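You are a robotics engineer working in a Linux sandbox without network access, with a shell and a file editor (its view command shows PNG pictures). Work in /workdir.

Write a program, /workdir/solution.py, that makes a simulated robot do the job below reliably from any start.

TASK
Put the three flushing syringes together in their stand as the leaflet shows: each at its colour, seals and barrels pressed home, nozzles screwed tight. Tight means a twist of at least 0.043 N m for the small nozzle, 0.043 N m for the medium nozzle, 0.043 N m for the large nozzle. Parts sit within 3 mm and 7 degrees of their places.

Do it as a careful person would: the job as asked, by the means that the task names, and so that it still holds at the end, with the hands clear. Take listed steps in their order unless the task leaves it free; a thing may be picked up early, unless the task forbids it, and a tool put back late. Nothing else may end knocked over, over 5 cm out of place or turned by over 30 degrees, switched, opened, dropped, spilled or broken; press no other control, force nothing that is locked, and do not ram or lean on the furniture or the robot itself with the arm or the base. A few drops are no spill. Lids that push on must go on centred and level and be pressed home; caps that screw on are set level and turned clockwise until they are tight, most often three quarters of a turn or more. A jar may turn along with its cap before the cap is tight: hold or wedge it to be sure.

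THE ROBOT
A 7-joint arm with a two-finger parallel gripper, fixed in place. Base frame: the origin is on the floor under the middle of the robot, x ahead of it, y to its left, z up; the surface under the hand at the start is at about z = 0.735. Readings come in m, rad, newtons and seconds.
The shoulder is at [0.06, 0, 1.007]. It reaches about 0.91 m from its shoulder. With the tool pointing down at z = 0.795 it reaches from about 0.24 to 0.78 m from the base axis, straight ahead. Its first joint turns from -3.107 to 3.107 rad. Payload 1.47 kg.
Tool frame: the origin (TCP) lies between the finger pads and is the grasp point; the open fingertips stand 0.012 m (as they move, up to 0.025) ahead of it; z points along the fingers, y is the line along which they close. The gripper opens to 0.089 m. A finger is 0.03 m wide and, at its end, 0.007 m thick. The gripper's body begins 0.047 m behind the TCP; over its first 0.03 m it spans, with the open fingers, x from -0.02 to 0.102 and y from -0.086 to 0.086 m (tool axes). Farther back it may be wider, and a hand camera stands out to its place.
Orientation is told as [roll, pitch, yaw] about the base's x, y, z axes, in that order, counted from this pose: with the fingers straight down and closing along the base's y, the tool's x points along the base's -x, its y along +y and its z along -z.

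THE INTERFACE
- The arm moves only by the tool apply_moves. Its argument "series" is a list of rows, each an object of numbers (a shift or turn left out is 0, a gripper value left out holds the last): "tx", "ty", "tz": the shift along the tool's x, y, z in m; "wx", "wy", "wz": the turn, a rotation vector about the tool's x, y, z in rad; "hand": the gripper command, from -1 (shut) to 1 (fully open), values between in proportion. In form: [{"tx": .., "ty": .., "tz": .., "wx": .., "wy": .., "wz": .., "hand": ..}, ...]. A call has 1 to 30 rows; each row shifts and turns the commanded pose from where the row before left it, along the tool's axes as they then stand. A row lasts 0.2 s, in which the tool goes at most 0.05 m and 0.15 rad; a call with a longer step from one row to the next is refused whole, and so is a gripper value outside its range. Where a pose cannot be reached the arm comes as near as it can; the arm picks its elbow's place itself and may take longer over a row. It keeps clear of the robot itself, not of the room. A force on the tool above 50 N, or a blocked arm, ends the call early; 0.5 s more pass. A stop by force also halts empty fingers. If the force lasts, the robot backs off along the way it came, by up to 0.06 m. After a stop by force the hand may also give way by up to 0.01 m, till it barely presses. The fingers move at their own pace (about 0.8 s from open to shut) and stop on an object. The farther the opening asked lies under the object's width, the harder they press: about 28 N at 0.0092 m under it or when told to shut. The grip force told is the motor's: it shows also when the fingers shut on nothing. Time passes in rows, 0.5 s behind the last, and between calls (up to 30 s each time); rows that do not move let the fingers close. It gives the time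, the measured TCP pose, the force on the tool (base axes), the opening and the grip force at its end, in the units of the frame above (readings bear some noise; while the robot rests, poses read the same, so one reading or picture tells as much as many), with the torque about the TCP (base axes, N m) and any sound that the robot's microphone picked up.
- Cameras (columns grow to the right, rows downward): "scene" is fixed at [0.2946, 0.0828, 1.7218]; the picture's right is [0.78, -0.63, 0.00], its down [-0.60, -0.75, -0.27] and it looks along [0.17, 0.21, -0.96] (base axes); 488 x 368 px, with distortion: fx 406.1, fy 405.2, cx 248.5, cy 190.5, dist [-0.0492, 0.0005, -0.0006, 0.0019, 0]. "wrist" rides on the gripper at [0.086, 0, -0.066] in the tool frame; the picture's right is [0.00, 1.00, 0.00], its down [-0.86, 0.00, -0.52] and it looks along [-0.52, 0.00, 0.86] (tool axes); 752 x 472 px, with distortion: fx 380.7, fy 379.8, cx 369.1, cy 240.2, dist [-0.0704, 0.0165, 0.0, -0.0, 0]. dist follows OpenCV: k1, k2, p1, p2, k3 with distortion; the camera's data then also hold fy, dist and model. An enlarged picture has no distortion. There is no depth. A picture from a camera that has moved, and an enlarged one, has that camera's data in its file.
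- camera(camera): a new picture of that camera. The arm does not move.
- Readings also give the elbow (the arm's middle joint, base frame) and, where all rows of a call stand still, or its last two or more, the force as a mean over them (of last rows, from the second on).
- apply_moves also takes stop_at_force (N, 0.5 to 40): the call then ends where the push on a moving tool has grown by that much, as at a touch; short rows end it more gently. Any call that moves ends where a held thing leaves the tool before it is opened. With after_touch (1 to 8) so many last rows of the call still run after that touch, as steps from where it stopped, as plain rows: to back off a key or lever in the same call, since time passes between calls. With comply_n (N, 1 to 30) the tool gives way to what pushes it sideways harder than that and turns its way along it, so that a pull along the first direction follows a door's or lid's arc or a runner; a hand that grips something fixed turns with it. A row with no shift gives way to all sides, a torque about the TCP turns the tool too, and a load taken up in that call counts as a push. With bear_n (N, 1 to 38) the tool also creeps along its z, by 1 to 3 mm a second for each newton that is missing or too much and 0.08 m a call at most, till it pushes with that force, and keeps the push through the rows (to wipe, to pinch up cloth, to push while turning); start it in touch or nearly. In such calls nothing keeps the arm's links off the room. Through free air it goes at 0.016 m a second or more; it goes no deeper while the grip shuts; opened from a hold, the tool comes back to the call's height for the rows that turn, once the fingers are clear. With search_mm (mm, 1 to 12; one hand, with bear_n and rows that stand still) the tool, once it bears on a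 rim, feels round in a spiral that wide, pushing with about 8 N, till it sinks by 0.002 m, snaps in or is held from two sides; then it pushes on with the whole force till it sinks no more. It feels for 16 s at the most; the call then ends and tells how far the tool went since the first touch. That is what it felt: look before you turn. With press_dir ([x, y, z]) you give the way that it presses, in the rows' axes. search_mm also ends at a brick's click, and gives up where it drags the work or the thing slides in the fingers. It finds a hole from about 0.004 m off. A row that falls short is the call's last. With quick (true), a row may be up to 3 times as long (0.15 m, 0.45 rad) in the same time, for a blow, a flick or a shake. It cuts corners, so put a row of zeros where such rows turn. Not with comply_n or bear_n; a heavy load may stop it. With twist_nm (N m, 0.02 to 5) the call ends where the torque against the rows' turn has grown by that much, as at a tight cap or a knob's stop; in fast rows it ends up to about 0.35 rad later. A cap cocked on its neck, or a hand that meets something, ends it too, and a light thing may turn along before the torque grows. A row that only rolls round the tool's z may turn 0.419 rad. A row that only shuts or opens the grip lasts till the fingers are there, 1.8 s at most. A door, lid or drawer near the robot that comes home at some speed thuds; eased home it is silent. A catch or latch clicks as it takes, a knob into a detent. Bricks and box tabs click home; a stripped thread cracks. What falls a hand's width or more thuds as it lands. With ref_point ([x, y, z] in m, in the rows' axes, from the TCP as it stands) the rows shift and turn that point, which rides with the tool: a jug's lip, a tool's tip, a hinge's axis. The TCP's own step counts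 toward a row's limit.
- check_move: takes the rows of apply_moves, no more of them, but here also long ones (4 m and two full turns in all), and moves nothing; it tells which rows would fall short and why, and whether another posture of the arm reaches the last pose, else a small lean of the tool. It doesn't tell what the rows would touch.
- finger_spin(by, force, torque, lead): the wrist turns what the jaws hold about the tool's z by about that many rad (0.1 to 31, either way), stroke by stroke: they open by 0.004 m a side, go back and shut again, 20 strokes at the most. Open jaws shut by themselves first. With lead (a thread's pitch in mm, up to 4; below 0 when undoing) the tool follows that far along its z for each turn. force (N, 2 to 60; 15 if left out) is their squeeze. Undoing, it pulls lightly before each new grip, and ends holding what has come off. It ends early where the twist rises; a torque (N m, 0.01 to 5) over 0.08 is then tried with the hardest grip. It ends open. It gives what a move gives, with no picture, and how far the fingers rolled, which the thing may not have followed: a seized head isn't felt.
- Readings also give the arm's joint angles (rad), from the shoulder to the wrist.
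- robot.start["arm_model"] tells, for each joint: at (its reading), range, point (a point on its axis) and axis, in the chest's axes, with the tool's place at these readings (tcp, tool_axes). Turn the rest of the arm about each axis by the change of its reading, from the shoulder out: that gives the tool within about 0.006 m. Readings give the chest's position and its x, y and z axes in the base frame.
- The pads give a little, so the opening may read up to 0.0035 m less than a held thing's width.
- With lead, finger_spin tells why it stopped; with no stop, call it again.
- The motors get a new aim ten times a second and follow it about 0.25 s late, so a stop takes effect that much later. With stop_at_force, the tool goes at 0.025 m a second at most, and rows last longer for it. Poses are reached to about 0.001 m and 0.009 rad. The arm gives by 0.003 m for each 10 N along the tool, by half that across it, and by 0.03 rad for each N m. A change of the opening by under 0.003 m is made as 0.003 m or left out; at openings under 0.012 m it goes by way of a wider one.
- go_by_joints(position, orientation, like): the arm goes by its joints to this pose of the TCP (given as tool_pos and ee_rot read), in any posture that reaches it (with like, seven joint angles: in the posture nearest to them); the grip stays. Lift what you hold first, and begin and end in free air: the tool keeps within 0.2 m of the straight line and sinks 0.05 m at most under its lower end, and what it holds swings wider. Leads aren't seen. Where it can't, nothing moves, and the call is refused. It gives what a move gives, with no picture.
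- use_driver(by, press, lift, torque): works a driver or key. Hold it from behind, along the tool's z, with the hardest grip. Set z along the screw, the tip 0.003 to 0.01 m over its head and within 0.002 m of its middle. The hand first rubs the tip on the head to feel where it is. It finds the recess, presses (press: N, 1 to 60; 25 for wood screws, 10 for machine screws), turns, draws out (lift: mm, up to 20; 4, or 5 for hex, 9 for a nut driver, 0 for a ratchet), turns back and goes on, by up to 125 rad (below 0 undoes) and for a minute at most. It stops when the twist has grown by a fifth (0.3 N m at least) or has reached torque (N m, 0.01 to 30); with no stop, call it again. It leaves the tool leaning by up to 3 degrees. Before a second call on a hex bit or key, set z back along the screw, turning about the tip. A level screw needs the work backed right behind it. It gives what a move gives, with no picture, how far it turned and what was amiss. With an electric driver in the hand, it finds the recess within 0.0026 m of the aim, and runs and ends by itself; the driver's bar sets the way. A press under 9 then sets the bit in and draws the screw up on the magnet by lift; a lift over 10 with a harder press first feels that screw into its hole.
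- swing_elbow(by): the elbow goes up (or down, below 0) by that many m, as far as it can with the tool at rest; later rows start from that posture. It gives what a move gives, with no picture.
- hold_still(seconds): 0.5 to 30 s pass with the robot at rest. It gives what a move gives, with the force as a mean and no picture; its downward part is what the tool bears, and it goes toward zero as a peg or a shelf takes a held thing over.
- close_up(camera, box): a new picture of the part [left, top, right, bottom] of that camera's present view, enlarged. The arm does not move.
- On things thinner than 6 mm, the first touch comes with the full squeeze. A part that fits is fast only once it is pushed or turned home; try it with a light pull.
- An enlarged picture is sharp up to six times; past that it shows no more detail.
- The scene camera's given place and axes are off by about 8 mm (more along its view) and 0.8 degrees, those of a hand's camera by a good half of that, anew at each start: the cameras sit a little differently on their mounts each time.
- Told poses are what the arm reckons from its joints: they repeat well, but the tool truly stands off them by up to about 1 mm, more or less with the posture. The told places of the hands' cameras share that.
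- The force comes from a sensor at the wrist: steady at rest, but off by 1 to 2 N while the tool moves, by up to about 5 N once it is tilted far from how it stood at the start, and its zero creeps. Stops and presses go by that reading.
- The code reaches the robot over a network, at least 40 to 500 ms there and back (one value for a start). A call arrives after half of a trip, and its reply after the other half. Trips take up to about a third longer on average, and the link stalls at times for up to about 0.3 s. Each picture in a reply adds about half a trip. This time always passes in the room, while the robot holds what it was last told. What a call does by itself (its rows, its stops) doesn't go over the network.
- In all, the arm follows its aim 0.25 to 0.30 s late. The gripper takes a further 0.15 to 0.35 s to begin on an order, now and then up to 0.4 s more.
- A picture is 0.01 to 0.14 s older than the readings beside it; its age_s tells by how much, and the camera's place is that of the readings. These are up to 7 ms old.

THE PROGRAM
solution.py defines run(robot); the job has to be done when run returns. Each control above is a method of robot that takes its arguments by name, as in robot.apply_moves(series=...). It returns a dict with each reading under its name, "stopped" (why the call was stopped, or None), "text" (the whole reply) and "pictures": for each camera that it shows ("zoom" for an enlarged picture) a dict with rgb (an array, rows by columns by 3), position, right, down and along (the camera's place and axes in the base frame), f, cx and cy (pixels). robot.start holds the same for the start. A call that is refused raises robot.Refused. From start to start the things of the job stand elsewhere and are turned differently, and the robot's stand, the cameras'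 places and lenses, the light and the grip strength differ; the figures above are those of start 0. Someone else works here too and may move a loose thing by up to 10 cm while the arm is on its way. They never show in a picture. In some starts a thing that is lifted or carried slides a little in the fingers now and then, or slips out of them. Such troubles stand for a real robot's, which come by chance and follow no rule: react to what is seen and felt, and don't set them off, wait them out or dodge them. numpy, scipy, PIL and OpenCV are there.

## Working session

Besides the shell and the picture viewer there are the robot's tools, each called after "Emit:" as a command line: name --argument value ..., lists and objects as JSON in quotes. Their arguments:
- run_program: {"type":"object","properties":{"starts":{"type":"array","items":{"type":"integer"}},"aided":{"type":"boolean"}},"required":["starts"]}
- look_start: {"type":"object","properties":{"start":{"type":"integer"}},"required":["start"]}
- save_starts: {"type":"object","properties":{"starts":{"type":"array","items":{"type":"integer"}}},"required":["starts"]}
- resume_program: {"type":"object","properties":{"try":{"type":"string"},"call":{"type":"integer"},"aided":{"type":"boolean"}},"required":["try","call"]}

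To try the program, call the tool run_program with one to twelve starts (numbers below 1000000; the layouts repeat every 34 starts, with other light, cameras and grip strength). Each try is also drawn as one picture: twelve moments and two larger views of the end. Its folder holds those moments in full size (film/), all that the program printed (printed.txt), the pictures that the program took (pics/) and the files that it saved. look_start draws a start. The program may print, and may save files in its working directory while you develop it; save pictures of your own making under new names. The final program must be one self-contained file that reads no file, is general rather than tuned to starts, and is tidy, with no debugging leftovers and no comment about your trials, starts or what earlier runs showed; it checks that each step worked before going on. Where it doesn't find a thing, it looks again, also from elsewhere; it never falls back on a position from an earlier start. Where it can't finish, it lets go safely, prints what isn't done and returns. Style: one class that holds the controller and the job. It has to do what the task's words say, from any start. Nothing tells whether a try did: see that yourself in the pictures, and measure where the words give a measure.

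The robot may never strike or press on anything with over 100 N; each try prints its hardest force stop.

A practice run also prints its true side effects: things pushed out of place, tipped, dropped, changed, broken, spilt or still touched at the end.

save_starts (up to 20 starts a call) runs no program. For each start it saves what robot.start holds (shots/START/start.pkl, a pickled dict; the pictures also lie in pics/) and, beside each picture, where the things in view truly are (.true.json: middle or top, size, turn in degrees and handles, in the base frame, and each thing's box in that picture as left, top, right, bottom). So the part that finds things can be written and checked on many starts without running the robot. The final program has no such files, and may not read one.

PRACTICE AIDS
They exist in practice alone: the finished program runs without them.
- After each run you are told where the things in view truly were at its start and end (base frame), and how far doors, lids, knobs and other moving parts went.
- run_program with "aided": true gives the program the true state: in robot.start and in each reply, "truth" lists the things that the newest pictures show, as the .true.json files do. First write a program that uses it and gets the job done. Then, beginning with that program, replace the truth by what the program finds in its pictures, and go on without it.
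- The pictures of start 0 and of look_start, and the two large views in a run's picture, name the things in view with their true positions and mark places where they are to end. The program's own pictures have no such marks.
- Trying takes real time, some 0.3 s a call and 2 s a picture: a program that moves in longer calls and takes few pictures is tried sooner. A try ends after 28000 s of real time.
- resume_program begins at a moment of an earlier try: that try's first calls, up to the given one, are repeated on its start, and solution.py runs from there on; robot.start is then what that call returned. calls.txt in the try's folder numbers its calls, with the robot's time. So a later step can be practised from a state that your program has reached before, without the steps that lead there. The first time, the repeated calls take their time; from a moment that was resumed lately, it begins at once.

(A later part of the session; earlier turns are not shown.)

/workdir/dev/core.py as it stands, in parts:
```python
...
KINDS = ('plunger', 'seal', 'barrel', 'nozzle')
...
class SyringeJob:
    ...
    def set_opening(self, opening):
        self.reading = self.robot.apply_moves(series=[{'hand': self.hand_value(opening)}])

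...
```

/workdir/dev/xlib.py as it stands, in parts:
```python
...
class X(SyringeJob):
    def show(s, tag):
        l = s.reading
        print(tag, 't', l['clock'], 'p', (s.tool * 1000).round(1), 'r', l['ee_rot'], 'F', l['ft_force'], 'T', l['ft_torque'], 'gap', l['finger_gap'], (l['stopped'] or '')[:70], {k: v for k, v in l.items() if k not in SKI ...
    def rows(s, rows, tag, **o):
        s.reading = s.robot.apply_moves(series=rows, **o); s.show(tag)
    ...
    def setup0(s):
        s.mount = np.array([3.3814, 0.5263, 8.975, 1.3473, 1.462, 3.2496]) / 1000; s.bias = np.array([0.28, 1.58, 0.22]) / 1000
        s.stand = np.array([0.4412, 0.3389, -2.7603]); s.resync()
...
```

Emit:
resume_program --try "010_start0" --call 139 --aided true

```text
start 0: the program ran to its end; ended at 226 s after 63 calls; force stops 1, the hardest at 62 N; side effects: syr barrel is still touched; syr nozzle is still touched; picture: runs/011_start0/film.png
truly, at the start (base frame, m): syringe stand middle [0.441, 0.338, 0.745], turned -158.0 degrees; small plunger middle [0.303, 0.555, 0.789], turned -41.0 degrees; medium plunger middle [0.254, 0.498, 0.795], turned -41.0 degrees; large plunger middle [0.352, 0.612, 0.801], turned -41.0 degrees; small seal middle [0.412, 0.559, 0.745], turned -41.0 degrees; small barrel middle [0.6, 0.075, 0.788], turned -49.0 degrees; small nozzle middle [0.606, 0.183, 0.758], turned -49.0 degrees; medium seal middle [0.363, 0.503, 0.745], turned -41.0 degrees; medium barrel middle [0.714, 0.173, 0.793], turned -49.0 degrees; medium nozzle middle [0.549, 0.135, 0.758], turned -49.0 degrees; large seal middle [0.315, 0.446, 0.745], turned -41.0 degrees; large barrel middle [0.657, 0.124, 0.8], turned -49.0 degrees; large nozzle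 middle [0.663, 0.232, 0.758], turned -49.0 degrees; plunger tray middle [0.333, 0.529, 0.739], turned -41.0 degrees
truly, at the end (base frame, m): syringe stand middle [0.441, 0.338, 0.745], turned -158.0 degrees; small plunger middle [0.303, 0.555, 0.789], turned -41.0 degrees; medium plunger middle [0.441, 0.334, 0.799], turned -67.0 degrees; large plunger middle [0.352, 0.612, 0.801], turned -41.0 degrees; small seal middle [0.412, 0.559, 0.745], turned -41.0 degrees; small barrel middle [0.6, 0.075, 0.788], turned -49.0 degrees; small nozzle middle [0.606, 0.183, 0.758], turned -49.0 degrees; medium seal middle [0.438, 0.337, 0.856], turned -129.0 degrees; medium barrel middle [0.44, 0.335, 0.821], turned -73.0 degrees; medium nozzle middle [0.437, 0.339, 0.888], turned 30.0 degrees; large seal middle [0.315, 0.446, 0.745], turned -41.0 degrees; large barrel middle [0.657, 0.124, 0.8], turned -49.0 degrees; large nozzle middle [0.663, 0.232, 0.758], turned -49.0 degrees; plunger tray middle [0.333, 0.529, 0.739], turned -41.0 degrees; barrel tray middle [0.632, 0.153, 0.739], turned -49.0 degrees; leaflet middle [0.743, 0.449, 0.868], turned -42.0 degrees
6.9] r [-0.002, 0.0, 1.89] F [-0.2, -0.3, 3.5] T [-0.08, 0.01, 0.01] gap 0.0172  
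   truth {'name': 'medium barrel', 'centre': [0.444, 0.331, 0.82], 'yaw': -71.0, 'tilt': 0, 'foot_top_z': [0.766, 0.875]}
   truth {'name': 'medium nozzle', 'centre': [0.444, 0.33, 0.888], 'yaw': 108.0, 'tilt': 0, 'foot_top_z': [0.869, 0.907]}
turn t 220.7 p [444.3 332.1 896.8] r [-0.002, 0.002, 1.497] F [-0.4, -0.3, 3.4] T [-0.01, -0.03, 0.01] gap 0.0172  
   truth {'name': 'medium barrel', 'centre': [0.444, 0.331, 0.82], 'yaw': -71.0, 'tilt': 0, 'foot_top_z': [0.766, 0.875]}
   truth {'name': 'medium nozzle', 'centre': [0.444, 0.33, 0.888], 'yaw': 85.0, 'tilt': 0, 'foot_top_z': [0.869, 0.907]}
turn t 222.1 p [444.1 332.4 896.6] r [-0.002, 0.002, 1.093] F [0.0, -0.2, 4.2] T [-0.08, -0.03, 0.0] gap 0.0172  
   truth {'name': 'medium barrel', 'centre': [0.444, 0.331, 0.82], 'yaw': -71.0, 'tilt': 0, 'foot_top_z': [0.766, 0.875]}
   truth {'name': 'medium nozzle', 'centre': [0.444, 0.33, 0.888], 'yaw': 62.0, 'tilt': 0, 'foot_top_z': [0.869, 0.907]}
turn t 223.8 p [444.2 332.5 896.4] r [-0.002, 0.002, 0.691] F [0.2, -0.4, 3.8] T [-0.02, 0.02, 0.01] gap 0.0172  
   truth {'name': 'medium barrel', 'centre': [0.444, 0.331, 0.82], 'yaw': -71.0, 'tilt': 0, 'foot_top_z': [0.766, 0.875]}
   truth {'name': 'medium nozzle', 'centre': [0.444, 0.331, 0.888], 'yaw': 39.0, 'tilt': 0, 'foot_top_z': [0.869, 0.907]}
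turn t 225.4 p [438.6 340.  892.5] r [0.002, 0.035, 0.524] F [1.4, -4.1, 4.1] T [-0.39, -0.1, -0.02] gap 0.0181 stopped in row 1: the force on the tool passed its limit at 62 N (the  {'stops so far': '1, the hardest at 62 N'}
   truth {'name': 'medium barrel', 'centre': [0.44, 0.335, 0.821], 'yaw': -73.0, 'tilt': 4, 'foot_top_z': [0.765, 0.877]}
   truth {'name': 'medium nozzle', 'centre': [0.437, 0.339, 0.888], 'yaw': 30.0, 'tilt': 4, 'foot_top_z': [0.869, 0.908]}
clock: 225.4
tool_pos: [0.4383, 0.3384, 0.8923]
ee_rot: [0.002, 0.035, 0.524]
ft_force: [1.4, -4.1, 4.1]
ft_torque: [-0.39, -0.1, -0.02]
finger_gap: 0.0181
grasp_force: 27.4
joint angles: [1.587, 0.368, -0.944, 1.96, 0.356, 1.023, 3.091]
elbow: [0.1, 0.1349, 1.269]
joints allow a turn about the tool's z of: [0.349, -6.283]
chest position: [0.0001, -0.0001, 1.0069]
chest axes: [[1.0, 0.0001, 0.0], [-0.0001, 1.0, 0.0001], [0.0, -0.0001, 1.0]]
stops so far: 1, the hardest at 62 N
stopped in row 1: the force on the tool passed its limit at 62 N (the readings are from after the stop); the commanded pose is now the measured one
```

```bash
cd /workdir; cut -c1-200 runs/011_start0/printed.txt | head -75; tail -45 runs/011_start0/calls.txt | tr '\n' ';'
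```

```text
bear t 171.3 p [444.  333.2 859.1] r [-0.003, 0.002, -1.192] F [0.5, -0.1, 0.8] T [0.1, 0.04, 0.0] gap 0.0275  
open t 172.9 p [444.  333.2 859.1] r [-0.003, 0.0, -1.192] F [0.2, -0.5, 0.5] T [0.09, 0.02, 0.0] gap 0.0447  
   truth {'name': 'medium barrel', 'centre': [0.444, 0.33, 0.82], 'yaw': -69.0, 'tilt': 0, 'foot_top_z': [0.766, 0.875]}
('nozzle', 'medium') [0.5492 0.1355 0.7388] 0.6666666666666666
down t 183.7 p [549.9 136.  767.2] r [-0.002, 0.003, -0.852] F [-0.2, -0.3, 0.7] T [0.04, -0.05, 0.0] gap 0.0376  
at grip [-0.5706 -0.0592 27.5106] 0.5985915492957746
shut t 185.8 p [549.4 136.  766.7] r [-0.002, 0.003, -0.852] F [0.1, -0.1, 0.4] T [0.02, 0.01, 0.0] gap 0.0172  
centre [-0.2259 -0.4194  0.    ]
   truth {'name': 'medium barrel', 'centre': [0.444, 0.33, 0.82], 'yaw': -69.0, 'tilt': 0, 'foot_top_z': [0.766, 0.875]}
   truth {'name': 'medium nozzle', 'centre': [0.444, 0.331, 0.898], 'yaw': -69.0, 'tilt': 0, 'foot_top_z': [0.879, 0.917]}
step t 197.4 p [445.  331.9 905.8] r [0.0, 0.0, -1.188] F [0.1, -0.3, 0.3] T [0.06, 0.01, 0.0] gap 0.0172  
step t 198.4 p [445.  331.9 904.7] r [0.0, 0.0, -1.188] F [0.0, -0.2, 0.2] T [0.03, 0.0, 0.01] gap 0.0172  
step t 199.4 p [445.  331.8 903.5] r [0.0, 0.0, -1.188] F [0.0, -0.1, 0.2] T [0.02, 0.0, 0.01] gap 0.0172  
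step t 200.4 p [445.  331.7 902.6] r [0.0, 0.0, -1.188] F [0.0, 0.4, 0.1] T [-0.05, 0.0, 0.0] gap 0.0172  
step t 201.4 p [445.  331.7 902.7] r [0.0, 0.0, -1.188] F [0.0, 0.1, 0.4] T [-0.01, -0.01, 0.01] gap 0.0172  
step t 202.5 p [445.1 331.7 901.4] r [0.0, 0.0, -1.188] F [0.0, 0.1, 0.5] T [-0.01, 0.0, 0.0] gap 0.0172  
step t 203.5 p [445.  331.6 900.5] r [0.0, 0.0, -1.188] F [0.2, -0.2, 0.3] T [0.03, 0.03, 0.0] gap 0.0172  
step t 204.5 p [444.9 331.7 899.4] r [0.0, 0.0, -1.188] F [-0.1, -0.1, 0.6] T [0.03, 0.0, 0.0] gap 0.0172  
step t 205.5 p [445.  331.6 898.3] r [0.0, 0.0, -1.188] F [0.2, -0.1, 0.3] T [0.02, 0.02, 0.0] gap 0.0172  
step t 206.5 p [445.2 331.7 898.2] r [0.0, 0.0, -1.188] F [-0.1, -0.2, 2.2] T [-0.01, 0.0, 0.01] gap 0.0172  
step t 207.5 p [445.2 331.8 898.2] r [0.0, 0.0, -1.188] F [0.0, -0.4, 4.4] T [-0.03, 0.07, 0.0] gap 0.0172  
   truth {'name': 'medium barrel', 'centre': [0.445, 0.33, 0.82], 'yaw': -68.0, 'tilt': 0, 'foot_top_z': [0.766, 0.875]}
   truth {'name': 'medium nozzle', 'centre': [0.445, 0.33, 0.89], 'yaw': -69.0, 'tilt': 0, 'foot_top_z': [0.871, 0.909]}
turn t 208.9 p [444.8 332.1 898.1] r [0.004, 0.001, -1.587] F [0.2, -1.0, 4.2] T [0.01, 0.01, 0.01] gap 0.0172  
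   truth {'name': 'medium barrel', 'centre': [0.445, 0.33, 0.82], 'yaw': -69.0, 'tilt': 0, 'foot_top_z': [0.766, 0.875]}
   truth {'name': 'medium nozzle', 'centre': [0.444, 0.331, 0.889], 'yaw': -91.0, 'tilt': 0, 'foot_top_z': [0.87, 0.909]}
turn t 210.5 p [444.5 331.8 897.9] r [-0.003, -0.002, -1.986] F [1.0, -0.1, 3.0] T [0.02, -0.04, 0.01] gap 0.0172  
   truth {'name': 'medium barrel', 'centre': [0.444, 0.33, 0.82], 'yaw': -69.0, 'tilt': 0, 'foot_top_z': [0.766, 0.875]}
   truth {'name': 'medium nozzle', 'centre': [0.444, 0.33, 0.889], 'yaw': -114.0, 'tilt': 0, 'foot_top_z': [0.87, 0.908]}
turn t 211.9 p [444.6 331.9 897.6] r [0.0, 0.0, -2.386] F [0.2, -0.4, 3.5] T [0.0, 0.02, 0.01] gap 0.0172  
   truth {'name': 'medium barrel', 'centre': [0.444, 0.33, 0.82], 'yaw': -70.0, 'tilt': 0, 'foot_top_z': [0.766, 0.875]}
   truth {'name': 'medium nozzle', 'centre': [0.444, 0.331, 0.889], 'yaw': -137.0, 'tilt': 0, 'foot_top_z': [0.87, 0.908]}
turn t 213.4 p [444.8 332.  897.5] r [0.0, 0.0, -2.789] F [-0.3, -0.9, 4.9] T [0.03, -0.01, 0.0] gap 0.0172  
   truth {'name': 'medium barrel', 'centre': [0.444, 0.33, 0.82], 'yaw': -70.0, 'tilt': 0, 'foot_top_z': [0.766, 0.875]}
   truth {'name': 'medium nozzle', 'centre': [0.444, 0.331, 0.889], 'yaw': -160.0, 'tilt': 0, 'foot_top_z': [0.87, 0.908]}
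turn t 214.8 p [445.  332.  897.3] r [0.0, 0.002, 3.091] F [-0.4, -0.5, 4.8] T [-0.03, 0.05, 0.01] gap 0.0172  
   truth {'name': 'medium barrel', 'centre': [0.444, 0.33, 0.82], 'yaw': -70.0, 'tilt': 0, 'foot_top_z': [0.766, 0.875]}
   truth {'name': 'medium nozzle', 'centre': [0.445, 0.331, 0.889], 'yaw': 177.0, 'tilt': 0, 'foot_top_z': [0.87, 0.908]}
turn t 216.3 p [444.6 331.8 897.2] r [-0.001, 0.002, 2.695] F [0.1, -0.3, 3.2] T [0.03, 0.02, 0.02] gap 0.0172  
   truth {'name': 'medium barrel', 'centre': [0.444, 0.33, 0.82], 'yaw': -70.0, 'tilt': 0, 'foot_top_z': [0.766, 0.875]}
   truth {'name': 'medium nozzle', 'centre': [0.444, 0.33, 0.889], 'yaw': 154.0, 'tilt': 0, 'foot_top_z': [0.87, 0.908]}
turn t 217.7 p [444.5 332.  897.1] r [-0.002, -0.001, 2.294] F [0.1, -0.6, 4.7] T [-0.17, 0.01, 0.01] gap 0.0172  
   truth {'name': 'medium barrel', 'centre': [0.444, 0.331, 0.82], 'yaw': -71.0, 'tilt': 0, 'foot_top_z': [0.766, 0.875]}
   truth {'name': 'medium nozzle', 'centre': [0.444, 0.33, 0.888], 'yaw': 131.0, 'tilt': 0, 'foot_top_z': [0.869, 0.908]}
turn t 219.2 p [444.4 332.  896.9] r [-0.002, 0.0, 1.89] F [-0.2, -0.3, 3.5] T [-0.08, 0.01, 0.01] gap 0.0172  
   truth {'name': 'medium barrel', 'centre': [0.444, 0.331, 0.82], 'yaw': -71.0, 'tilt': 0, 'foot_top_z': [0.766, 0.875]}
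   truth {'name': 'medium nozzle', 'centre': [0.444, 0.33, 0.888], 'yaw': 108.0, 'tilt': 0, 'foot_top_z': [0.869, 0.907]}
turn t 220.7 p [444.3 332.1 896.8] r [-0.002, 0.002, 1.497] F [-0.4, -0.3, 3.4] T [-0.01, -0.03, 0.01] gap 0.0172  
   truth {'name': 'medium barrel', 'centre': [0.444, 0.331, 0.82], 'yaw': -71.0, 'tilt': 0, 'foot_top_z': [0.766, 0.875]}
   truth {'name': 'medium nozzle', 'centre': [0.444, 0.33, 0.888], 'yaw': 85.0, 'tilt': 0, 'foot_top_z': [0.869, 0.907]}
turn t 222.1 p [444.1 332.4 896.6] r [-0.002, 0.002, 1.093] F [0.0, -0.2, 4.2] T [-0.08, -0.03, 0.0] gap 0.0172  
   truth {'name': 'medium barrel', 'centre': [0.444, 0.331, 0.82], 'yaw': -71.0, 'tilt': 0, 'foot_top_z': [0.766, 0.875]}
   truth {'name': 'medium nozzle', 'centre': [0.444, 0.33, 0.888], 'yaw': 62.0, 'tilt': 0, 'foot_top_z': [0.869, 0.907]}
turn t 223.8 p [444.2 332.5 896.4] r [-0.002, 0.002, 0.691] F [0.2, -0.4, 3.8] T [-0.02, 0.02, 0.01] gap 0.0172  
   truth {'name': 'medium barrel', 'centre': [0.444, 0.331, 0.82], 'yaw': -71.0, 'tilt': 0, 'foot_top_z': [0.766, 0.875]}
   truth {'name': 'medium nozzle', 'centre': [0.444, 0.331, 0.888], 'yaw': 39.0, 'tilt': 0, 'foot_top_z': [0.869, 0.907]}
turn t 225.4 p [438.6 340.  892.5] r [0.002, 0.035, 0.524] F [1.4, -4.1, 4.1] T [-0.39, -0.1, -0.02] gap 0.0181 stopped in row 1: the force on the tool passed its limit at 62 N (the  {'stops so far': 
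   truth {'name': 'medium barrel', 'centre': [0.44, 0.335, 0.821], 'yaw': -73.0, 'tilt': 4, 'foot_top_z': [0.765, 0.877]}
   truth {'name': 'medium nozzle', 'centre': [0.437, 0.339, 0.888], 'yaw': 30.0, 'tilt': 4, 'foot_top_z': [0.869, 0.908]}
clock: 225.4
tool_pos: [0.4383, 0.3384, 0.8923]
ee_rot: [0.002, 0.035, 0.524]
ft_force: [1.4, -4.1, 4.1]
ft_torque: [-0.39, -0.1, -0.02]
finger_gap: 0.0181
grasp_force: 27.4
joint angles: [1.587, 0.368, -0.944, 1.96, 0.356, 1.023, 3.091]
elbow: [0.1, 0.1349, 1.269]
joints allow a turn about the tool's z of: [0.349, -6.283]
chest position: [0.0001, -0.0001, 1.0069]
chest axes: [[1.0, 0.0001, 0.0], [-0.0001, 1.0, 0.0001], [0.0, -0.0001, 1.0]]
stops so far: 1, the hardest at 62 N
stopped in row 1: the force on the tool passed its limit at 62 N (the readings are from after the stop); the commanded pose is now the measured one
158 191.2 s camera;159 191.6 s close_up;160 192.8 s apply_moves;161 193.1 s camera;162 194.2 s apply_moves;163 194.5 s camera;164 195.6 s apply_moves;165 195.9 s camera;166 196.3 s camera;167 197.4 s apply_moves;168 198.4 s apply_moves;169 199.4 s apply_moves;170 200.4 s apply_moves;171 201.4 s apply_moves;172 202.5 s apply_moves;173 203.5 s apply_moves;174 204.5 s apply_moves;175 205.5 s apply_moves;176 206.5 s apply_moves;177 207.5 s apply_moves;178 207.8 s camera;179 208.9 s apply_moves;180 209.2 s camera;181 210.5 s apply_moves;182 210.8 s camera;183 211.9 s apply_moves;184 212.2 s camera;185 213.4 s apply_moves;186 213.7 s camera;187 214.8 s apply_moves;188 215.1 s camera;189 216.3 s apply_moves;190 216.6 s camera;191 217.7 s apply_moves;192 218.0 s camera;193 219.2 s apply_moves;194 219.5 s camera;195 220.7 s apply_moves;196 220.9 s camera;197 222.1 s apply_moves;198 222.4 s camera;199 223.8 s apply_moves;200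 224.0 s camera;201 225.4 s apply_moves;202 225.6 s camera;
```

```bash
cd /workdir; cat >> dev/xlib.py <<'E'
    def yaws(s, size='medium'):
        r = s.robot.camera(camera='wrist'); T = {t['name']: t for t in r.get('truth', [])}
        print('      ', [(k[:3], T[size + ' ' + k]['yaw'], T[size + ' ' + k]['tilt'], T[size + ' ' + k]['foot_top_z'][0]) for k in KINDS if size + ' ' + k in T])
E
cat > dev/e9.py <<'E'
def run(robot):
    s = X(robot); s.setup0(); size = 'medium'
    s.rows([{}] * 5, 'bear', bear_n=1); s.set_opening(0.035); s.show('open'); s.yaws()
    s.rows([{'wz': -0.4}] * 11, 'back'); s.set_opening(0); s.show('shut'); s.yaws()
    for f, n, a in ((4, 8, 0.3), (12, 4, 0.2), (20, 4, 0.2)):
        s.rows([{}] * 6, 'bear', bear_n=f)
        for i in range(n):
            s.rows([{'wz': a}], 'turn%d' % f, bear_n=f); s.yaws()
E
cat dev/core.py dev/xlib.py dev/e9.py > solution.py
```

```text
(no output)
```

Emit:
resume_program --try "011_start0" --call 197 --aided true

```text
start 0: the program ran to its end; ended at 261 s after 41 calls; force stops 0; side effects: syr nozzle is still touched; picture: runs/012_start0/film.png
truly, at the start (base frame, m): syringe stand middle [0.441, 0.338, 0.745], turned -158.0 degrees; small plunger middle [0.303, 0.555, 0.789], turned -41.0 degrees; medium plunger middle [0.254, 0.498, 0.795], turned -41.0 degrees; large plunger middle [0.352, 0.612, 0.801], turned -41.0 degrees; small seal middle [0.412, 0.559, 0.745], turned -41.0 degrees; small barrel middle [0.6, 0.075, 0.788], turned -49.0 degrees; small nozzle middle [0.606, 0.183, 0.758], turned -49.0 degrees; medium seal middle [0.363, 0.503, 0.745], turned -41.0 degrees; medium barrel middle [0.714, 0.173, 0.793], turned -49.0 degrees; medium nozzle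 middle [0.549, 0.135, 0.758], turned -49.0 degrees; large seal middle [0.315, 0.446, 0.745], turned -41.0 degrees; large barrel middle [0.657, 0.124, 0.8], turned -49.0 degrees; large nozzle middle [0.663, 0.232, 0.758], turned -49.0 degrees; plunger tray middle [0.333, 0.529, 0.739], turned -41.0 degrees
truly, at the end (base frame, m): syringe stand middle [0.441, 0.338, 0.745], turned -158.0 degrees; small plunger middle [0.303, 0.555, 0.789], turned -41.0 degrees; medium plunger middle [0.446, 0.332, 0.799], turned -69.0 degrees; large plunger middle [0.352, 0.612, 0.801], turned -41.0 degrees; small seal middle [0.412, 0.559, 0.745], turned -41.0 degrees; small barrel middle [0.6, 0.075, 0.788], turned -49.0 degrees; small nozzle middle [0.606, 0.183, 0.758], turned -49.0 degrees; medium seal middle [0.447, 0.332, 0.855], turned -131.0 degrees; medium barrel middle [0.447, 0.332, 0.82], turned -74.0 degrees; medium nozzle middle [0.448, 0.332, 0.886], turned -167.0 degrees; large seal middle [0.315, 0.446, 0.745], turned -41.0 degrees; large barrel middle [0.657, 0.124, 0.8], turned -49.0 degrees; large nozzle middle [0.663, 0.232, 0.758], turned -49.0 degrees; plunger tray middle [0.333, 0.529, 0.739], turned -41.0 degrees; barrel tray middle [0.632, 0.153, 0.739], turned -49.0 degrees; leaflet middle [0.743, 0.449, 0.868], turned -42.0 degrees
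r [-0.003, -0.004, -2.88] F [-0.2, -0.1, 5.2] T [-0.01, 0.08, 0.01] gap 0.0176  
       [('plu', -67.0, 0, 0.743), ('sea', -129.0, 0, 0.848), ('bar', -73.0, 0, 0.766), ('noz', -58.0, 0, 0.868)]
turn4 t 244.3 p [444.9 332.2 896.3] r [-0.004, -0.002, 3.098] F [-0.8, -0.3, 3.2] T [0.06, -0.05, -0.01] gap 0.0176  
       [('plu', -67.0, 0, 0.743), ('sea', -130.0, 0, 0.848), ('bar', -73.0, 0, 0.766), ('noz', -75.0, 0, 0.868)]
bear t 246.7 p [446.1 333.  895.9] r [-0.003, 0.0, 3.094] F [-0.9, -1.1, 12.2] T [-0.09, 0.09, -0.01] gap 0.0176  
turn12 t 247.7 p [445.7 332.9 895.9] r [-0.005, 0.003, 2.894] F [-0.7, -1.1, 10.2] T [-0.09, 0.06, 0.01] gap 0.0176  
       [('plu', -68.0, 1, 0.743), ('sea', -130.0, 0, 0.848), ('bar', -73.0, 1, 0.766), ('noz', -87.0, 0, 0.868)]
turn12 t 249.1 p [446.2 332.9 895.8] r [-0.002, 0.002, 2.7] F [-1.1, -0.7, 12.1] T [-0.04, 0.13, 0.01] gap 0.0176  
       [('plu', -68.0, 1, 0.743), ('sea', -130.0, 1, 0.848), ('bar', -73.0, 1, 0.766), ('noz', -98.0, 1, 0.868)]
turn12 t 250.6 p [446.5 332.5 895.6] r [-0.006, -0.003, 2.501] F [-0.2, -1.4, 10.3] T [-0.04, 0.02, 0.0] gap 0.0176  
       [('plu', -68.0, 1, 0.743), ('sea', -130.0, 1, 0.848), ('bar', -73.0, 1, 0.766), ('noz', -110.0, 1, 0.868)]
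turn12 t 252.0 p [446.6 332.7 895.5] r [-0.001, 0.0, 2.302] F [-0.3, -1.2, 12.1] T [-0.08, 0.1, 0.0] gap 0.0176  
       [('plu', -68.0, 1, 0.743), ('sea', -130.0, 1, 0.848), ('bar', -74.0, 1, 0.766), ('noz', -121.0, 1, 0.867)]
bear t 254.4 p [447.9 333.4 895.3] r [-0.012, 0.0, 2.299] F [-0.4, -2.2, 20.6] T [-0.09, 0.18, -0.01] gap 0.0176  
turn20 t 255.4 p [448.1 333.5 895.1] r [-0.01, -0.002, 2.098] F [-0.5, -2.4, 19.4] T [-0.1, 0.12, 0.01] gap 0.0176  
       [('plu', -68.0, 2, 0.742), ('sea', -131.0, 2, 0.848), ('bar', -74.0, 2, 0.765), ('noz', -133.0, 2, 0.867)]
turn20 t 256.9 p [448.2 333.5 895. ] r [-0.009, -0.005, 1.899] F [-0.9, -2.2, 19.5] T [-0.02, 0.09, 0.0] gap 0.0176  
       [('plu', -68.0, 2, 0.742), ('sea', -131.0, 2, 0.848), ('bar', -74.0, 2, 0.765), ('noz', -144.0, 2, 0.867)]
turn20 t 258.5 p [447.9 334.  894.7] r [-0.009, -0.01, 1.698] F [-0.4, -2.5, 19.5] T [-0.03, 0.09, 0.01] gap 0.0176  
       [('plu', -69.0, 2, 0.742), ('sea', -131.0, 2, 0.848), ('bar', -74.0, 2, 0.765), ('noz', -156.0, 2, 0.867)]
turn20 t 260.1 p [447.8 333.7 894.5] r [-0.009, -0.012, 1.499] F [-0.9, -1.4, 18.7] T [0.0, 0.08, 0.0] gap 0.0176  
       [('plu', -69.0, 2, 0.742), ('sea', -131.0, 2, 0.848), ('bar', -74.0, 2, 0.765), ('noz', -167.0, 2, 0.867)]
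```

```bash
cd /workdir; cut -c1-200 runs/012_start0/printed.txt | head -30; tail -45 runs/012_start0/calls.txt | tr '\n' ';'
```

```text
bear t 223.9 p [444.1 332.  897.2] r [0.001, 0.0, 1.098] F [0.0, -0.6, -0.2] T [0.08, 0.0, 0.0] gap 0.0172  
open t 225.3 p [444.1 332.  897.2] r [0.0, 0.0, 1.1] F [0.0, -0.3, 0.6] T [0.05, 0.0, 0.0] gap 0.0344  
       [('plu', -65.0, 0, 0.743), ('sea', -128.0, 0, 0.848), ('bar', -71.0, 0, 0.766), ('noz', 62.0, 0, 0.869)]
back t 228.7 p [444.  332.2 897.1] r [-0.002, -0.002, -0.779] F [-0.3, -0.2, 0.4] T [0.04, -0.05, -0.01] gap 0.0344  
shut t 230.7 p [444.  332.2 896.9] r [-0.002, -0.002, -0.782] F [0.1, 0.0, 0.3] T [0.02, 0.01, -0.01] gap 0.0176  
       [('plu', -65.0, 0, 0.743), ('sea', -128.0, 0, 0.848), ('bar', -71.0, 0, 0.766), ('noz', 62.0, 0, 0.869)]
bear t 233.2 p [444.3 332.3 896.8] r [-0.002, -0.002, -0.782] F [-0.4, -0.1, 3.7] T [-0.04, 0.03, 0.0] gap 0.0176  
turn4 t 234.2 p [444.4 332.1 896.7] r [0.0, -0.002, -1.084] F [-0.2, -0.1, 3.9] T [0.0, 0.13, 0.0] gap 0.0176  
       [('plu', -66.0, 0, 0.743), ('sea', -128.0, 0, 0.848), ('bar', -71.0, 0, 0.766), ('noz', 45.0, 0, 0.869)]
turn4 t 235.6 p [444.5 331.9 896.8] r [-0.002, 0.0, -1.384] F [-0.4, -0.2, 3.0] T [0.03, 0.04, 0.0] gap 0.0176  
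       [('plu', -66.0, 0, 0.743), ('sea', -128.0, 0, 0.848), ('bar', -71.0, 0, 0.766), ('noz', 28.0, 0, 0.869)]
turn4 t 237.0 p [444.6 331.8 896.7] r [-0.002, 0.002, -1.682] F [-0.5, 0.0, 3.3] T [-0.02, 0.05, 0.01] gap 0.0176  
       [('plu', -66.0, 0, 0.743), ('sea', -128.0, 0, 0.848), ('bar', -72.0, 0, 0.766), ('noz', 11.0, 0, 0.869)]
turn4 t 238.5 p [444.8 331.9 896.5] r [-0.003, 0.003, -1.986] F [-0.4, -0.3, 3.7] T [0.02, 0.05, 0.0] gap 0.0176  
       [('plu', -66.0, 0, 0.743), ('sea', -129.0, 0, 0.848), ('bar', -72.0, 0, 0.766), ('noz', -7.0, 0, 0.869)]
turn4 t 239.9 p [445.  331.9 896.4] r [-0.005, 0.003, -2.286] F [-0.6, 0.2, 3.6] T [-0.02, 0.02, 0.01] gap 0.0176  
       [('plu', -67.0, 0, 0.743), ('sea', -129.0, 0, 0.848), ('bar', -72.0, 0, 0.766), ('noz', -24.0, 0, 0.868)]
turn4 t 241.4 p [445.2 332.3 896.5] r [-0.005, 0.0, -2.583] F [-0.2, 0.0, 3.4] T [0.03, 0.04, 0.0] gap 0.0176  
       [('plu', -67.0, 0, 0.743), ('sea', -129.0, 0, 0.848), ('bar', -72.0, 0, 0.766), ('noz', -41.0, 0, 0.868)]
turn4 t 242.8 p [445.5 332.5 896.4] r [-0.003, -0.004, -2.88] F [-0.2, -0.1, 5.2] T [-0.01, 0.08, 0.01] gap 0.0176  
       [('plu', -67.0, 0, 0.743), ('sea', -129.0, 0, 0.848), ('bar', -73.0, 0, 0.766), ('noz', -58.0, 0, 0.868)]
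turn4 t 244.3 p [444.9 332.2 896.3] r [-0.004, -0.002, 3.098] F [-0.8, -0.3, 3.2] T [0.06, -0.05, -0.01] gap 0.0176  
       [('plu', -67.0, 0, 0.743), ('sea', -130.0, 0, 0.848), ('bar', -73.0, 0, 0.766), ('noz', -75.0, 0, 0.868)]
bear t 246.7 p [446.1 333.  895.9] r [-0.003, 0.0, 3.094] F [-0.9, -1.1, 12.2] T [-0.09, 0.09, -0.01] gap 0.0176  
turn12 t 247.7 p [445.7 332.9 895.9] r [-0.005, 0.003, 2.894] F [-0.7, -1.1, 10.2] T [-0.09, 0.06, 0.01] gap 0.0176  
       [('plu', -68.0, 1, 0.743), ('sea', -130.0, 0, 0.848), ('bar', -73.0, 1, 0.766), ('noz', -87.0, 0, 0.868)]
turn12 t 249.1 p [446.2 332.9 895.8] r [-0.002, 0.002, 2.7] F [-1.1, -0.7, 12.1] T [-0.04, 0.13, 0.01] gap 0.0176  
       [('plu', -68.0, 1, 0.743), ('sea', -130.0, 1, 0.848), ('bar', -73.0, 1, 0.766), ('noz', -98.0, 1, 0.868)]
turn12 t 250.6 p [446.5 332.5 895.6] r [-0.006, -0.003, 2.501] F [-0.2, -1.4, 10.3] T [-0.04, 0.02, 0.0] gap 0.0176  
       [('plu', -68.0, 1, 0.743), ('sea', -130.0, 1, 0.848), ('bar', -73.0, 1, 0.766), ('noz', -110.0, 1, 0.868)]
194 219.5 s camera;195 220.7 s apply_moves;196 220.9 s camera;197 222.1 s apply_moves;198 223.9 s apply_moves;199 225.3 s apply_moves;200 225.6 s camera;201 228.7 s apply_moves;202 230.7 s apply_moves;203 231.0 s camera;204 233.2 s apply_moves;205 234.2 s apply_moves;206 234.4 s camera;207 235.6 s apply_moves;208 235.9 s camera;209 237.0 s apply_moves;210 237.3 s camera;211 238.5 s apply_moves;212 238.7 s camera;213 239.9 s apply_moves;214 240.2 s camera;215 241.4 s apply_moves;216 241.7 s camera;217 242.8 s apply_moves;218 243.1 s camera;219 244.3 s apply_moves;220 244.6 s camera;221 246.7 s apply_moves;222 247.7 s apply_moves;223 248.0 s camera;224 249.1 s apply_moves;225 249.4 s camera;226 250.6 s apply_moves;227 250.8 s camera;228 252.0 s apply_moves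;229 252.3 s camera;230 254.4 s apply_moves;231 255.4 s apply_moves;232 255.7 s camera;233 256.9 s apply_moves;234 257.1 s camera;235 258.5 s apply_moves;236 258.8 s camera;237 260.1 s apply_moves;238 260.4 s camera;
```

```bash
cd /workdir; cat > dev/e9.py <<'E'
def run(robot):
    s = X(robot); s.setup0(); size = 'medium'
    s.rows([{}] * 8, 'bear', bear_n=1); s.set_opening(0.035); s.show('open'); s.yaws()
    s.rows([{'wz': -0.4}] * 9, 'back'); s.set_opening(0); s.show('shut'); s.yaws()
    s.rows([{}] * 6, 'bear', bear_n=4)
    for i in range(20):
        s.rows([{'wz': 0.25}, {}, {}], 'turn', bear_n=4); s.yaws()
E
cat dev/core.py dev/xlib.py dev/e9.py > solution.py
```

```text
(no output)
```

Emit:
resume_program --try "012_start0" --call 228 --aided true

```text
start 0: the program ran to its end; ended at 299 s after 47 calls; force stops 0; side effects: syr nozzle is still touched; picture: runs/013_start0/film.png
truly, at the start (base frame, m): syringe stand middle [0.441, 0.338, 0.745], turned -158.0 degrees; small plunger middle [0.303, 0.555, 0.789], turned -41.0 degrees; medium plunger middle [0.254, 0.498, 0.795], turned -41.0 degrees; large plunger middle [0.352, 0.612, 0.801], turned -41.0 degrees; small seal middle [0.412, 0.559, 0.745], turned -41.0 degrees; small barrel middle [0.6, 0.075, 0.788], turned -49.0 degrees; small nozzle middle [0.606, 0.183, 0.758], turned -49.0 degrees; medium seal middle [0.363, 0.503, 0.745], turned -41.0 degrees; medium barrel middle [0.714, 0.173, 0.793], turned -49.0 degrees; medium nozzle middle [0.549, 0.135, 0.758], turned -49.0 degrees; large seal middle [0.315, 0.446, 0.745], turned -41.0 degrees; large barrel middle [0.657, 0.124, 0.8], turned -49.0 degrees; large nozzle middle [0.663, 0.232, 0.758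], turned -49.0 degrees; plunger tray middle [0.333, 0.529, 0.739], turned -41.0 degrees
truly, at the end (base frame, m): syringe stand middle [0.441, 0.338, 0.745], turned -158.0 degrees; small plunger middle [0.303, 0.555, 0.789], turned -41.0 degrees; medium plunger middle [0.445, 0.331, 0.799], turned -72.0 degrees; large plunger middle [0.352, 0.612, 0.801], turned -41.0 degrees; small seal middle [0.412, 0.559, 0.745], turned -41.0 degrees; small barrel middle [0.6, 0.075, 0.788], turned -49.0 degrees; small nozzle middle [0.606, 0.183, 0.758], turned -49.0 degrees; medium seal middle [0.445, 0.331, 0.855], turned -134.0 degrees; medium barrel middle [0.445, 0.331, 0.82], turned -77.0 degrees; medium nozzle middle [0.445, 0.33, 0.885], turned -47.0 degrees; large seal middle [0.315, 0.446, 0.745], turned -41.0 degrees; large barrel middle [0.657, 0.124, 0.8], turned -49.0 degrees; large nozzle middle [0.663, 0.232, 0.758], turned -49.0 degrees; plunger tray middle [0.333, 0.529, 0.739], turned -41.0 degrees; barrel tray middle [0.632, 0.153, 0.739], turned -49.0 degrees; leaflet middle [0.743, 0.449, 0.868], turned -42.0 degrees
.0, 0, 0.766), ('noz', 110.0, 0, 0.867)]
turn t 280.7 p [444.9 332.1 895.2] r [0.0, 0.002, -2.884] F [-0.5, -0.3, 4.0] T [0.0, 0.11, 0.0] gap 0.0176  
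       [('plu', -70.0, 0, 0.743), ('sea', -132.0, 0, 0.848), ('bar', -75.0, 0, 0.766), ('noz', 96.0, 0, 0.867)]
turn t 282.5 p [444.9 332.1 895.1] r [0.0, 0.002, -3.129] F [-0.9, -0.2, 3.9] T [-0.03, 0.05, 0.0] gap 0.0176  
       [('plu', -70.0, 0, 0.743), ('sea', -132.0, 0, 0.848), ('bar', -76.0, 0, 0.766), ('noz', 82.0, 0, 0.867)]
turn t 284.3 p [444.8 332.1 895. ] r [-0.001, 0.002, 2.902] F [-0.5, 0.0, 3.6] T [-0.07, 0.11, 0.0] gap 0.0176  
       [('plu', -70.0, 0, 0.743), ('sea', -133.0, 0, 0.848), ('bar', -76.0, 0, 0.766), ('noz', 68.0, 1, 0.867)]
turn t 286.1 p [444.8 332.3 894.8] r [0.0, 0.0, 2.653] F [-1.1, -0.4, 5.2] T [-0.06, 0.06, 0.0] gap 0.0176  
       [('plu', -70.0, 0, 0.743), ('sea', -133.0, 0, 0.848), ('bar', -76.0, 0, 0.766), ('noz', 53.0, 1, 0.866)]
turn t 287.9 p [444.7 332.2 894.8] r [-0.002, 0.0, 2.401] F [-0.7, -0.4, 3.7] T [-0.02, 0.08, 0.01] gap 0.0176  
       [('plu', -71.0, 0, 0.743), ('sea', -133.0, 0, 0.848), ('bar', -76.0, 0, 0.766), ('noz', 39.0, 1, 0.866)]
turn t 289.8 p [444.8 332.2 894.7] r [0.0, 0.0, 2.15] F [-1.0, -0.3, 3.6] T [-0.03, 0.06, 0.0] gap 0.0176  
       [('plu', -71.0, 0, 0.743), ('sea', -133.0, 0, 0.848), ('bar', -76.0, 0, 0.766), ('noz', 24.0, 1, 0.866)]
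turn t 291.6 p [444.8 332.  894.6] r [-0.002, -0.002, 1.903] F [-0.6, 0.1, 3.7] T [-0.02, 0.04, 0.0] gap 0.0176  
       [('plu', -71.0, 0, 0.743), ('sea', -133.0, 0, 0.848), ('bar', -76.0, 0, 0.766), ('noz', 10.0, 1, 0.866)]
turn t 293.5 p [444.7 331.8 894.5] r [0.0, -0.001, 1.651] F [-0.2, 0.3, 3.3] T [-0.02, 0.08, 0.0] gap 0.0176  
       [('plu', -71.0, 0, 0.743), ('sea', -134.0, 1, 0.848), ('bar', -77.0, 1, 0.766), ('noz', -4.0, 1, 0.866)]
turn t 295.3 p [444.7 331.9 894.4] r [0.0, -0.003, 1.4] F [-0.4, 0.5, 3.5] T [-0.07, 0.02, 0.0] gap 0.0176  
       [('plu', -71.0, 0, 0.743), ('sea', -134.0, 0, 0.848), ('bar', -77.0, 1, 0.766), ('noz', -19.0, 1, 0.866)]
turn t 297.1 p [444.9 332.2 894.2] r [0.002, -0.002, 1.147] F [-0.1, 0.1, 3.4] T [-0.04, 0.04, 0.0] gap 0.0176  
       [('plu', -72.0, 0, 0.743), ('sea', -134.0, 0, 0.848), ('bar', -77.0, 0, 0.766), ('noz', -33.0, 0, 0.866)]
turn t 298.9 p [445.5 332.5 894.1] r [0.003, 0.001, 0.902] F [-0.4, 0.4, 4.9] T [-0.03, 0.07, 0.0] gap 0.0176  
       [('plu', -72.0, 0, 0.743), ('sea', -134.0, 0, 0.848), ('bar', -77.0, 0, 0.766), ('noz', -47.0, 0, 0.866)]
```

```bash
cd /workdir; cut -c1-200 runs/013_start0/printed.txt | head -30; tail -45 runs/013_start0/calls.txt | tr '\n' ';'
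```

```text
bear t 254.4 p [444.7 332.  895.7] r [-0.002, 0.0, 2.3] F [0.2, -0.2, 0.5] T [0.04, -0.02, 0.0] gap 0.0176  
open t 256.0 p [444.7 332.1 895.7] r [-0.002, 0.0, 2.3] F [0.2, -0.3, 0.1] T [0.05, 0.03, 0.0] gap 0.0349  
       [('plu', -68.0, 0, 0.743), ('sea', -130.0, 0, 0.848), ('bar', -74.0, 0, 0.766), ('noz', -121.0, 0, 0.868)]
back t 259.0 p [443.9 332.1 895.8] r [0.003, 0.0, -0.384] F [0.0, -0.2, 0.4] T [0.04, 0.01, 0.01] gap 0.0349  
shut t 260.4 p [444.3 332.2 896.2] r [0.004, 0.0, -0.386] F [-0.1, -0.3, 0.2] T [0.04, -0.02, 0.0] gap 0.0176  
       [('plu', -68.0, 0, 0.743), ('sea', -130.0, 0, 0.848), ('bar', -74.0, 0, 0.766), ('noz', -121.0, 0, 0.868)]
bear t 262.8 p [444.6 332.2 896. ] r [0.006, 0.0, -0.386] F [0.0, 0.0, 3.3] T [-0.03, 0.08, -0.01] gap 0.0176  
turn t 264.2 p [445.4 332.3 895.9] r [0.001, 0.002, -0.634] F [-0.5, -0.3, 5.1] T [0.01, 0.09, 0.0] gap 0.0176  
       [('plu', -68.0, 1, 0.743), ('sea', -130.0, 0, 0.848), ('bar', -74.0, 0, 0.766), ('noz', -135.0, 0, 0.868)]
turn t 266.1 p [445.4 332.  895.8] r [0.003, 0.002, -0.883] F [-0.9, -0.6, 5.3] T [-0.01, 0.07, 0.0] gap 0.0176  
       [('plu', -68.0, 1, 0.743), ('sea', -131.0, 0, 0.848), ('bar', -74.0, 0, 0.766), ('noz', -149.0, 0, 0.868)]
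turn t 267.9 p [445.  332.  895.7] r [0.004, 0.0, -1.133] F [-0.1, -0.6, 3.4] T [0.02, 0.08, 0.0] gap 0.0176  
       [('plu', -68.0, 0, 0.743), ('sea', -131.0, 0, 0.848), ('bar', -74.0, 0, 0.766), ('noz', -164.0, 0, 0.867)]
turn t 269.7 p [445.  332.1 895.6] r [0.003, 0.0, -1.382] F [-0.2, -0.8, 3.9] T [0.01, 0.07, 0.0] gap 0.0176  
       [('plu', -69.0, 0, 0.743), ('sea', -131.0, 0, 0.848), ('bar', -74.0, 0, 0.766), ('noz', -178.0, 0, 0.867)]
turn t 271.5 p [445.1 331.9 895.5] r [0.0, 0.004, -1.634] F [0.0, -0.7, 3.7] T [-0.1, 0.04, 0.0] gap 0.0176  
       [('plu', -69.0, 0, 0.743), ('sea', -131.0, 0, 0.848), ('bar', -74.0, 0, 0.766), ('noz', 168.0, 0, 0.867)]
turn t 273.3 p [444.6 331.7 895.5] r [0.002, 0.004, -1.887] F [0.0, -0.3, 3.6] T [0.03, 0.09, 0.0] gap 0.0176  
       [('plu', -69.0, 0, 0.743), ('sea', -131.0, 0, 0.848), ('bar', -74.0, 0, 0.766), ('noz', 153.0, 0, 0.867)]
turn t 275.1 p [445.1 332.2 895.4] r [0.0, 0.002, -2.131] F [-0.5, -0.4, 5.2] T [-0.03, 0.1, 0.0] gap 0.0176  
       [('plu', -69.0, 0, 0.743), ('sea', -132.0, 0, 0.848), ('bar', -75.0, 0, 0.766), ('noz', 139.0, 0, 0.867)]
turn t 277.0 p [444.8 332.2 895.3] r [0.002, 0.002, -2.38] F [0.0, -0.8, 3.4] T [0.01, 0.11, 0.0] gap 0.0176  
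       [('plu', -69.0, 0, 0.743), ('sea', -132.0, 0, 0.848), ('bar', -75.0, 0, 0.766), ('noz', 125.0, 0, 0.867)]
turn t 278.8 p [444.8 332.2 895.2] r [0.0, 0.0, -2.632] F [0.0, -0.2, 3.4] T [-0.03, 0.01, 0.0] gap 0.0176  
       [('plu', -70.0, 0, 0.743), ('sea', -132.0, 0, 0.848), ('bar', -75.0, 0, 0.766), ('noz', 110.0, 0, 0.867)]
turn t 280.7 p [444.9 332.1 895.2] r [0.0, 0.002, -2.884] F [-0.5, -0.3, 4.0] T [0.0, 0.11, 0.0] gap 0.0176  
       [('plu', -70.0, 0, 0.743), ('sea', -132.0, 0, 0.848), ('bar', -75.0, 0, 0.766), ('noz', 96.0, 0, 0.867)]
turn t 282.5 p [444.9 332.1 895.1] r [0.0, 0.002, -3.129] F [-0.9, -0.2, 3.9] T [-0.03, 0.05, 0.0] gap 0.0176  
       [('plu', -70.0, 0, 0.743), ('sea', -132.0, 0, 0.848), ('bar', -76.0, 0, 0.766), ('noz', 82.0, 0, 0.867)]
turn t 284.3 p [444.8 332.1 895. ] r [-0.001, 0.002, 2.902] F [-0.5, 0.0, 3.6] T [-0.07, 0.11, 0.0] gap 0.0176  
231 256.2 s camera;232 259.0 s apply_moves;233 260.4 s apply_moves;234 260.7 s camera;235 262.8 s apply_moves;236 264.2 s apply_moves;237 264.5 s camera;238 266.1 s apply_moves;239 266.3 s camera;240 267.9 s apply_moves;241 268.2 s camera;242 269.7 s apply_moves;243 270.0 s camera;244 271.5 s apply_moves;245 271.8 s camera;246 273.3 s apply_moves;247 273.6 s camera;248 275.1 s apply_moves;249 275.4 s camera;250 277.0 s apply_moves;251 277.3 s camera;252 278.8 s apply_moves;253 279.1 s camera;254 280.7 s apply_moves;255 280.9 s camera;256 282.5 s apply_moves;257 282.8 s camera;258 284.3 s apply_moves;259 284.6 s camera;260 286.1 s apply_moves;261 286.4 s camera;262 287.9 s apply_moves;263 288.2 s camera;264 289.8 s apply_moves;265 290.1 s camera;266 291.6 s apply_moves;267 291.9 s camera;268 293.5 s apply_moves;269 293.7 s camera;270 295.3 s apply_moves;271 295.6 s camera;272 297.1 s apply_moves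;273 297.4 s camera;274 298.9 s apply_moves;275 299.2 s camera;
```

```bash
cd /workdir; sed -i "s/\[{'wz': -0.4}\] \* 9/[{'wz': -0.4}] * 12/" dev/e9.py; cat dev/core.py dev/xlib.py dev/e9.py > solution.py
```

```text
(no output)
```

Emit:
resume_program --try "013_start0" --call 274 --aided true

```text
start 0: the program ran to its end; ended at 347 s after 47 calls; force stops 0; side effects: syr nozzle is still touched; picture: runs/014_start0/film.png
truly, at the start (base frame, m): syringe stand middle [0.441, 0.338, 0.745], turned -158.0 degrees; small plunger middle [0.303, 0.555, 0.789], turned -41.0 degrees; medium plunger middle [0.254, 0.498, 0.795], turned -41.0 degrees; large plunger middle [0.352, 0.612, 0.801], turned -41.0 degrees; small seal middle [0.412, 0.559, 0.745], turned -41.0 degrees; small barrel middle [0.6, 0.075, 0.788], turned -49.0 degrees; small nozzle middle [0.606, 0.183, 0.758], turned -49.0 degrees; medium seal middle [0.363, 0.503, 0.745], turned -41.0 degrees; medium barrel middle [0.714, 0.173, 0.793], turned -49.0 degrees; medium nozzle middle [0.549, 0.135, 0.758], turned -49.0 degrees; large seal middle [0.315, 0.446, 0.745], turned -41.0 degrees; large barrel middle [0.657, 0.124, 0.8], turned -49.0 degrees; large nozzle middle [0.663, 0.232, 0.758], turned -49.0 degrees; plunger tray middle [0.333, 0.529, 0.739], turned -41.0 degrees
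truly, at the end (base frame, m): syringe stand middle [0.441, 0.338, 0.745], turned -158.0 degrees; small plunger middle [0.303, 0.555, 0.789], turned -41.0 degrees; medium plunger middle [0.445, 0.331, 0.799], turned 13.0 degrees; large plunger middle [0.352, 0.612, 0.801], turned -41.0 degrees; small seal middle [0.412, 0.559, 0.745], turned -41.0 degrees; small barrel middle [0.6, 0.075, 0.788], turned -49.0 degrees; small nozzle middle [0.606, 0.183, 0.758], turned -49.0 degrees; medium seal middle [0.445, 0.331, 0.855], turned -49.0 degrees; medium barrel middle [0.445, 0.331, 0.82], turned 8.0 degrees; medium nozzle middle [0.445, 0.331, 0.885], turned 27.0 degrees; large seal middle [0.315, 0.446, 0.745], turned -41.0 degrees; large barrel middle [0.657, 0.124, 0.8], turned -49.0 degrees; large nozzle middle [0.663, 0.232, 0.758], turned -49.0 degrees; plunger tray middle [0.333, 0.529, 0.739], turned -41.0 degrees; barrel tray middle [0.632, 0.153, 0.739], turned -49.0 degrees; leaflet middle [0.743, 0.449, 0.868], turned -42.0 degrees
743), ('sea', 108.0, 0, 0.848), ('bar', 165.0, 0, 0.766), ('noz', -176.0, 0, 0.866)]
turn t 328.3 p [444.6 332.1 893.5] r [0.0, 0.0, -3.084] F [0.4, 0.1, 3.7] T [-0.04, 0.06, 0.0] gap 0.0176  
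       [('plu', 156.0, 0, 0.743), ('sea', 94.0, 0, 0.848), ('bar', 150.0, 0, 0.766), ('noz', 170.0, 0, 0.866)]
turn t 330.1 p [444.6 331.9 893.5] r [-0.002, 0.004, 2.952] F [0.5, 0.1, 4.0] T [-0.05, 0.0, 0.0] gap 0.0176  
       [('plu', 142.0, 0, 0.743), ('sea', 79.0, 0, 0.848), ('bar', 136.0, 0, 0.766), ('noz', 156.0, 0, 0.866)]
turn t 331.9 p [445.4 331.9 893.5] r [0.0, 0.002, 2.698] F [0.4, -0.5, 4.0] T [-0.09, 0.05, 0.01] gap 0.0176  
       [('plu', 127.0, 0, 0.743), ('sea', 65.0, 0, 0.848), ('bar', 122.0, 0, 0.766), ('noz', 141.0, 0, 0.866)]
turn t 333.7 p [445.1 331.6 893.5] r [0.002, -0.002, 2.452] F [-0.3, -0.6, 4.3] T [-0.07, 0.08, 0.0] gap 0.0176  
       [('plu', 113.0, 0, 0.743), ('sea', 51.0, 0, 0.848), ('bar', 108.0, 0, 0.766), ('noz', 127.0, 0, 0.866)]
turn t 335.5 p [445.1 332.1 893.5] r [0.002, 0.0, 2.199] F [-0.1, -0.8, 4.1] T [0.01, 0.03, 0.0] gap 0.0176  
       [('plu', 99.0, 0, 0.743), ('sea', 36.0, 0, 0.848), ('bar', 93.0, 0, 0.766), ('noz', 113.0, 0, 0.866)]
turn t 337.4 p [445.  331.6 893.5] r [-0.002, 0.0, 1.948] F [0.1, -0.2, 4.2] T [0.02, 0.05, 0.0] gap 0.0176  
       [('plu', 84.0, 0, 0.743), ('sea', 22.0, 0, 0.848), ('bar', 79.0, 0, 0.766), ('noz', 98.0, 0, 0.866)]
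turn t 339.3 p [444.6 332.  893.4] r [0.0, 0.002, 1.702] F [0.4, -0.2, 3.1] T [-0.07, 0.06, 0.01] gap 0.0176  
       [('plu', 70.0, 0, 0.743), ('sea', 8.0, 0, 0.848), ('bar', 65.0, 0, 0.766), ('noz', 84.0, 0, 0.866)]
turn t 341.1 p [444.9 332.2 893.3] r [0.0, 0.0, 1.447] F [-0.3, -0.1, 4.7] T [-0.05, 0.07, 0.0] gap 0.0176  
       [('plu', 56.0, 0, 0.743), ('sea', -7.0, 0, 0.848), ('bar', 50.0, 0, 0.766), ('noz', 70.0, 0, 0.866)]
turn t 342.9 p [444.5 331.8 893.4] r [0.0, 0.0, 1.199] F [0.0, 0.0, 2.8] T [-0.03, 0.06, 0.0] gap 0.0176  
       [('plu', 42.0, 0, 0.743), ('sea', -21.0, 0, 0.848), ('bar', 36.0, 0, 0.766), ('noz', 55.0, 0, 0.866)]
turn t 344.7 p [444.6 332.1 893.3] r [0.002, 0.0, 0.951] F [-0.6, -0.6, 4.7] T [-0.01, 0.07, 0.01] gap 0.0176  
       [('plu', 28.0, 0, 0.743), ('sea', -35.0, 0, 0.848), ('bar', 22.0, 0, 0.766), ('noz', 41.0, 0, 0.866)]
turn t 346.6 p [444.7 332.3 893.3] r [0.003, 0.002, 0.7] F [-0.2, 0.0, 4.9] T [-0.06, 0.14, 0.0] gap 0.0176  
       [('plu', 13.0, 0, 0.743), ('sea', -49.0, 0, 0.848), ('bar', 8.0, 0, 0.766), ('noz', 27.0, 0, 0.866)]
```

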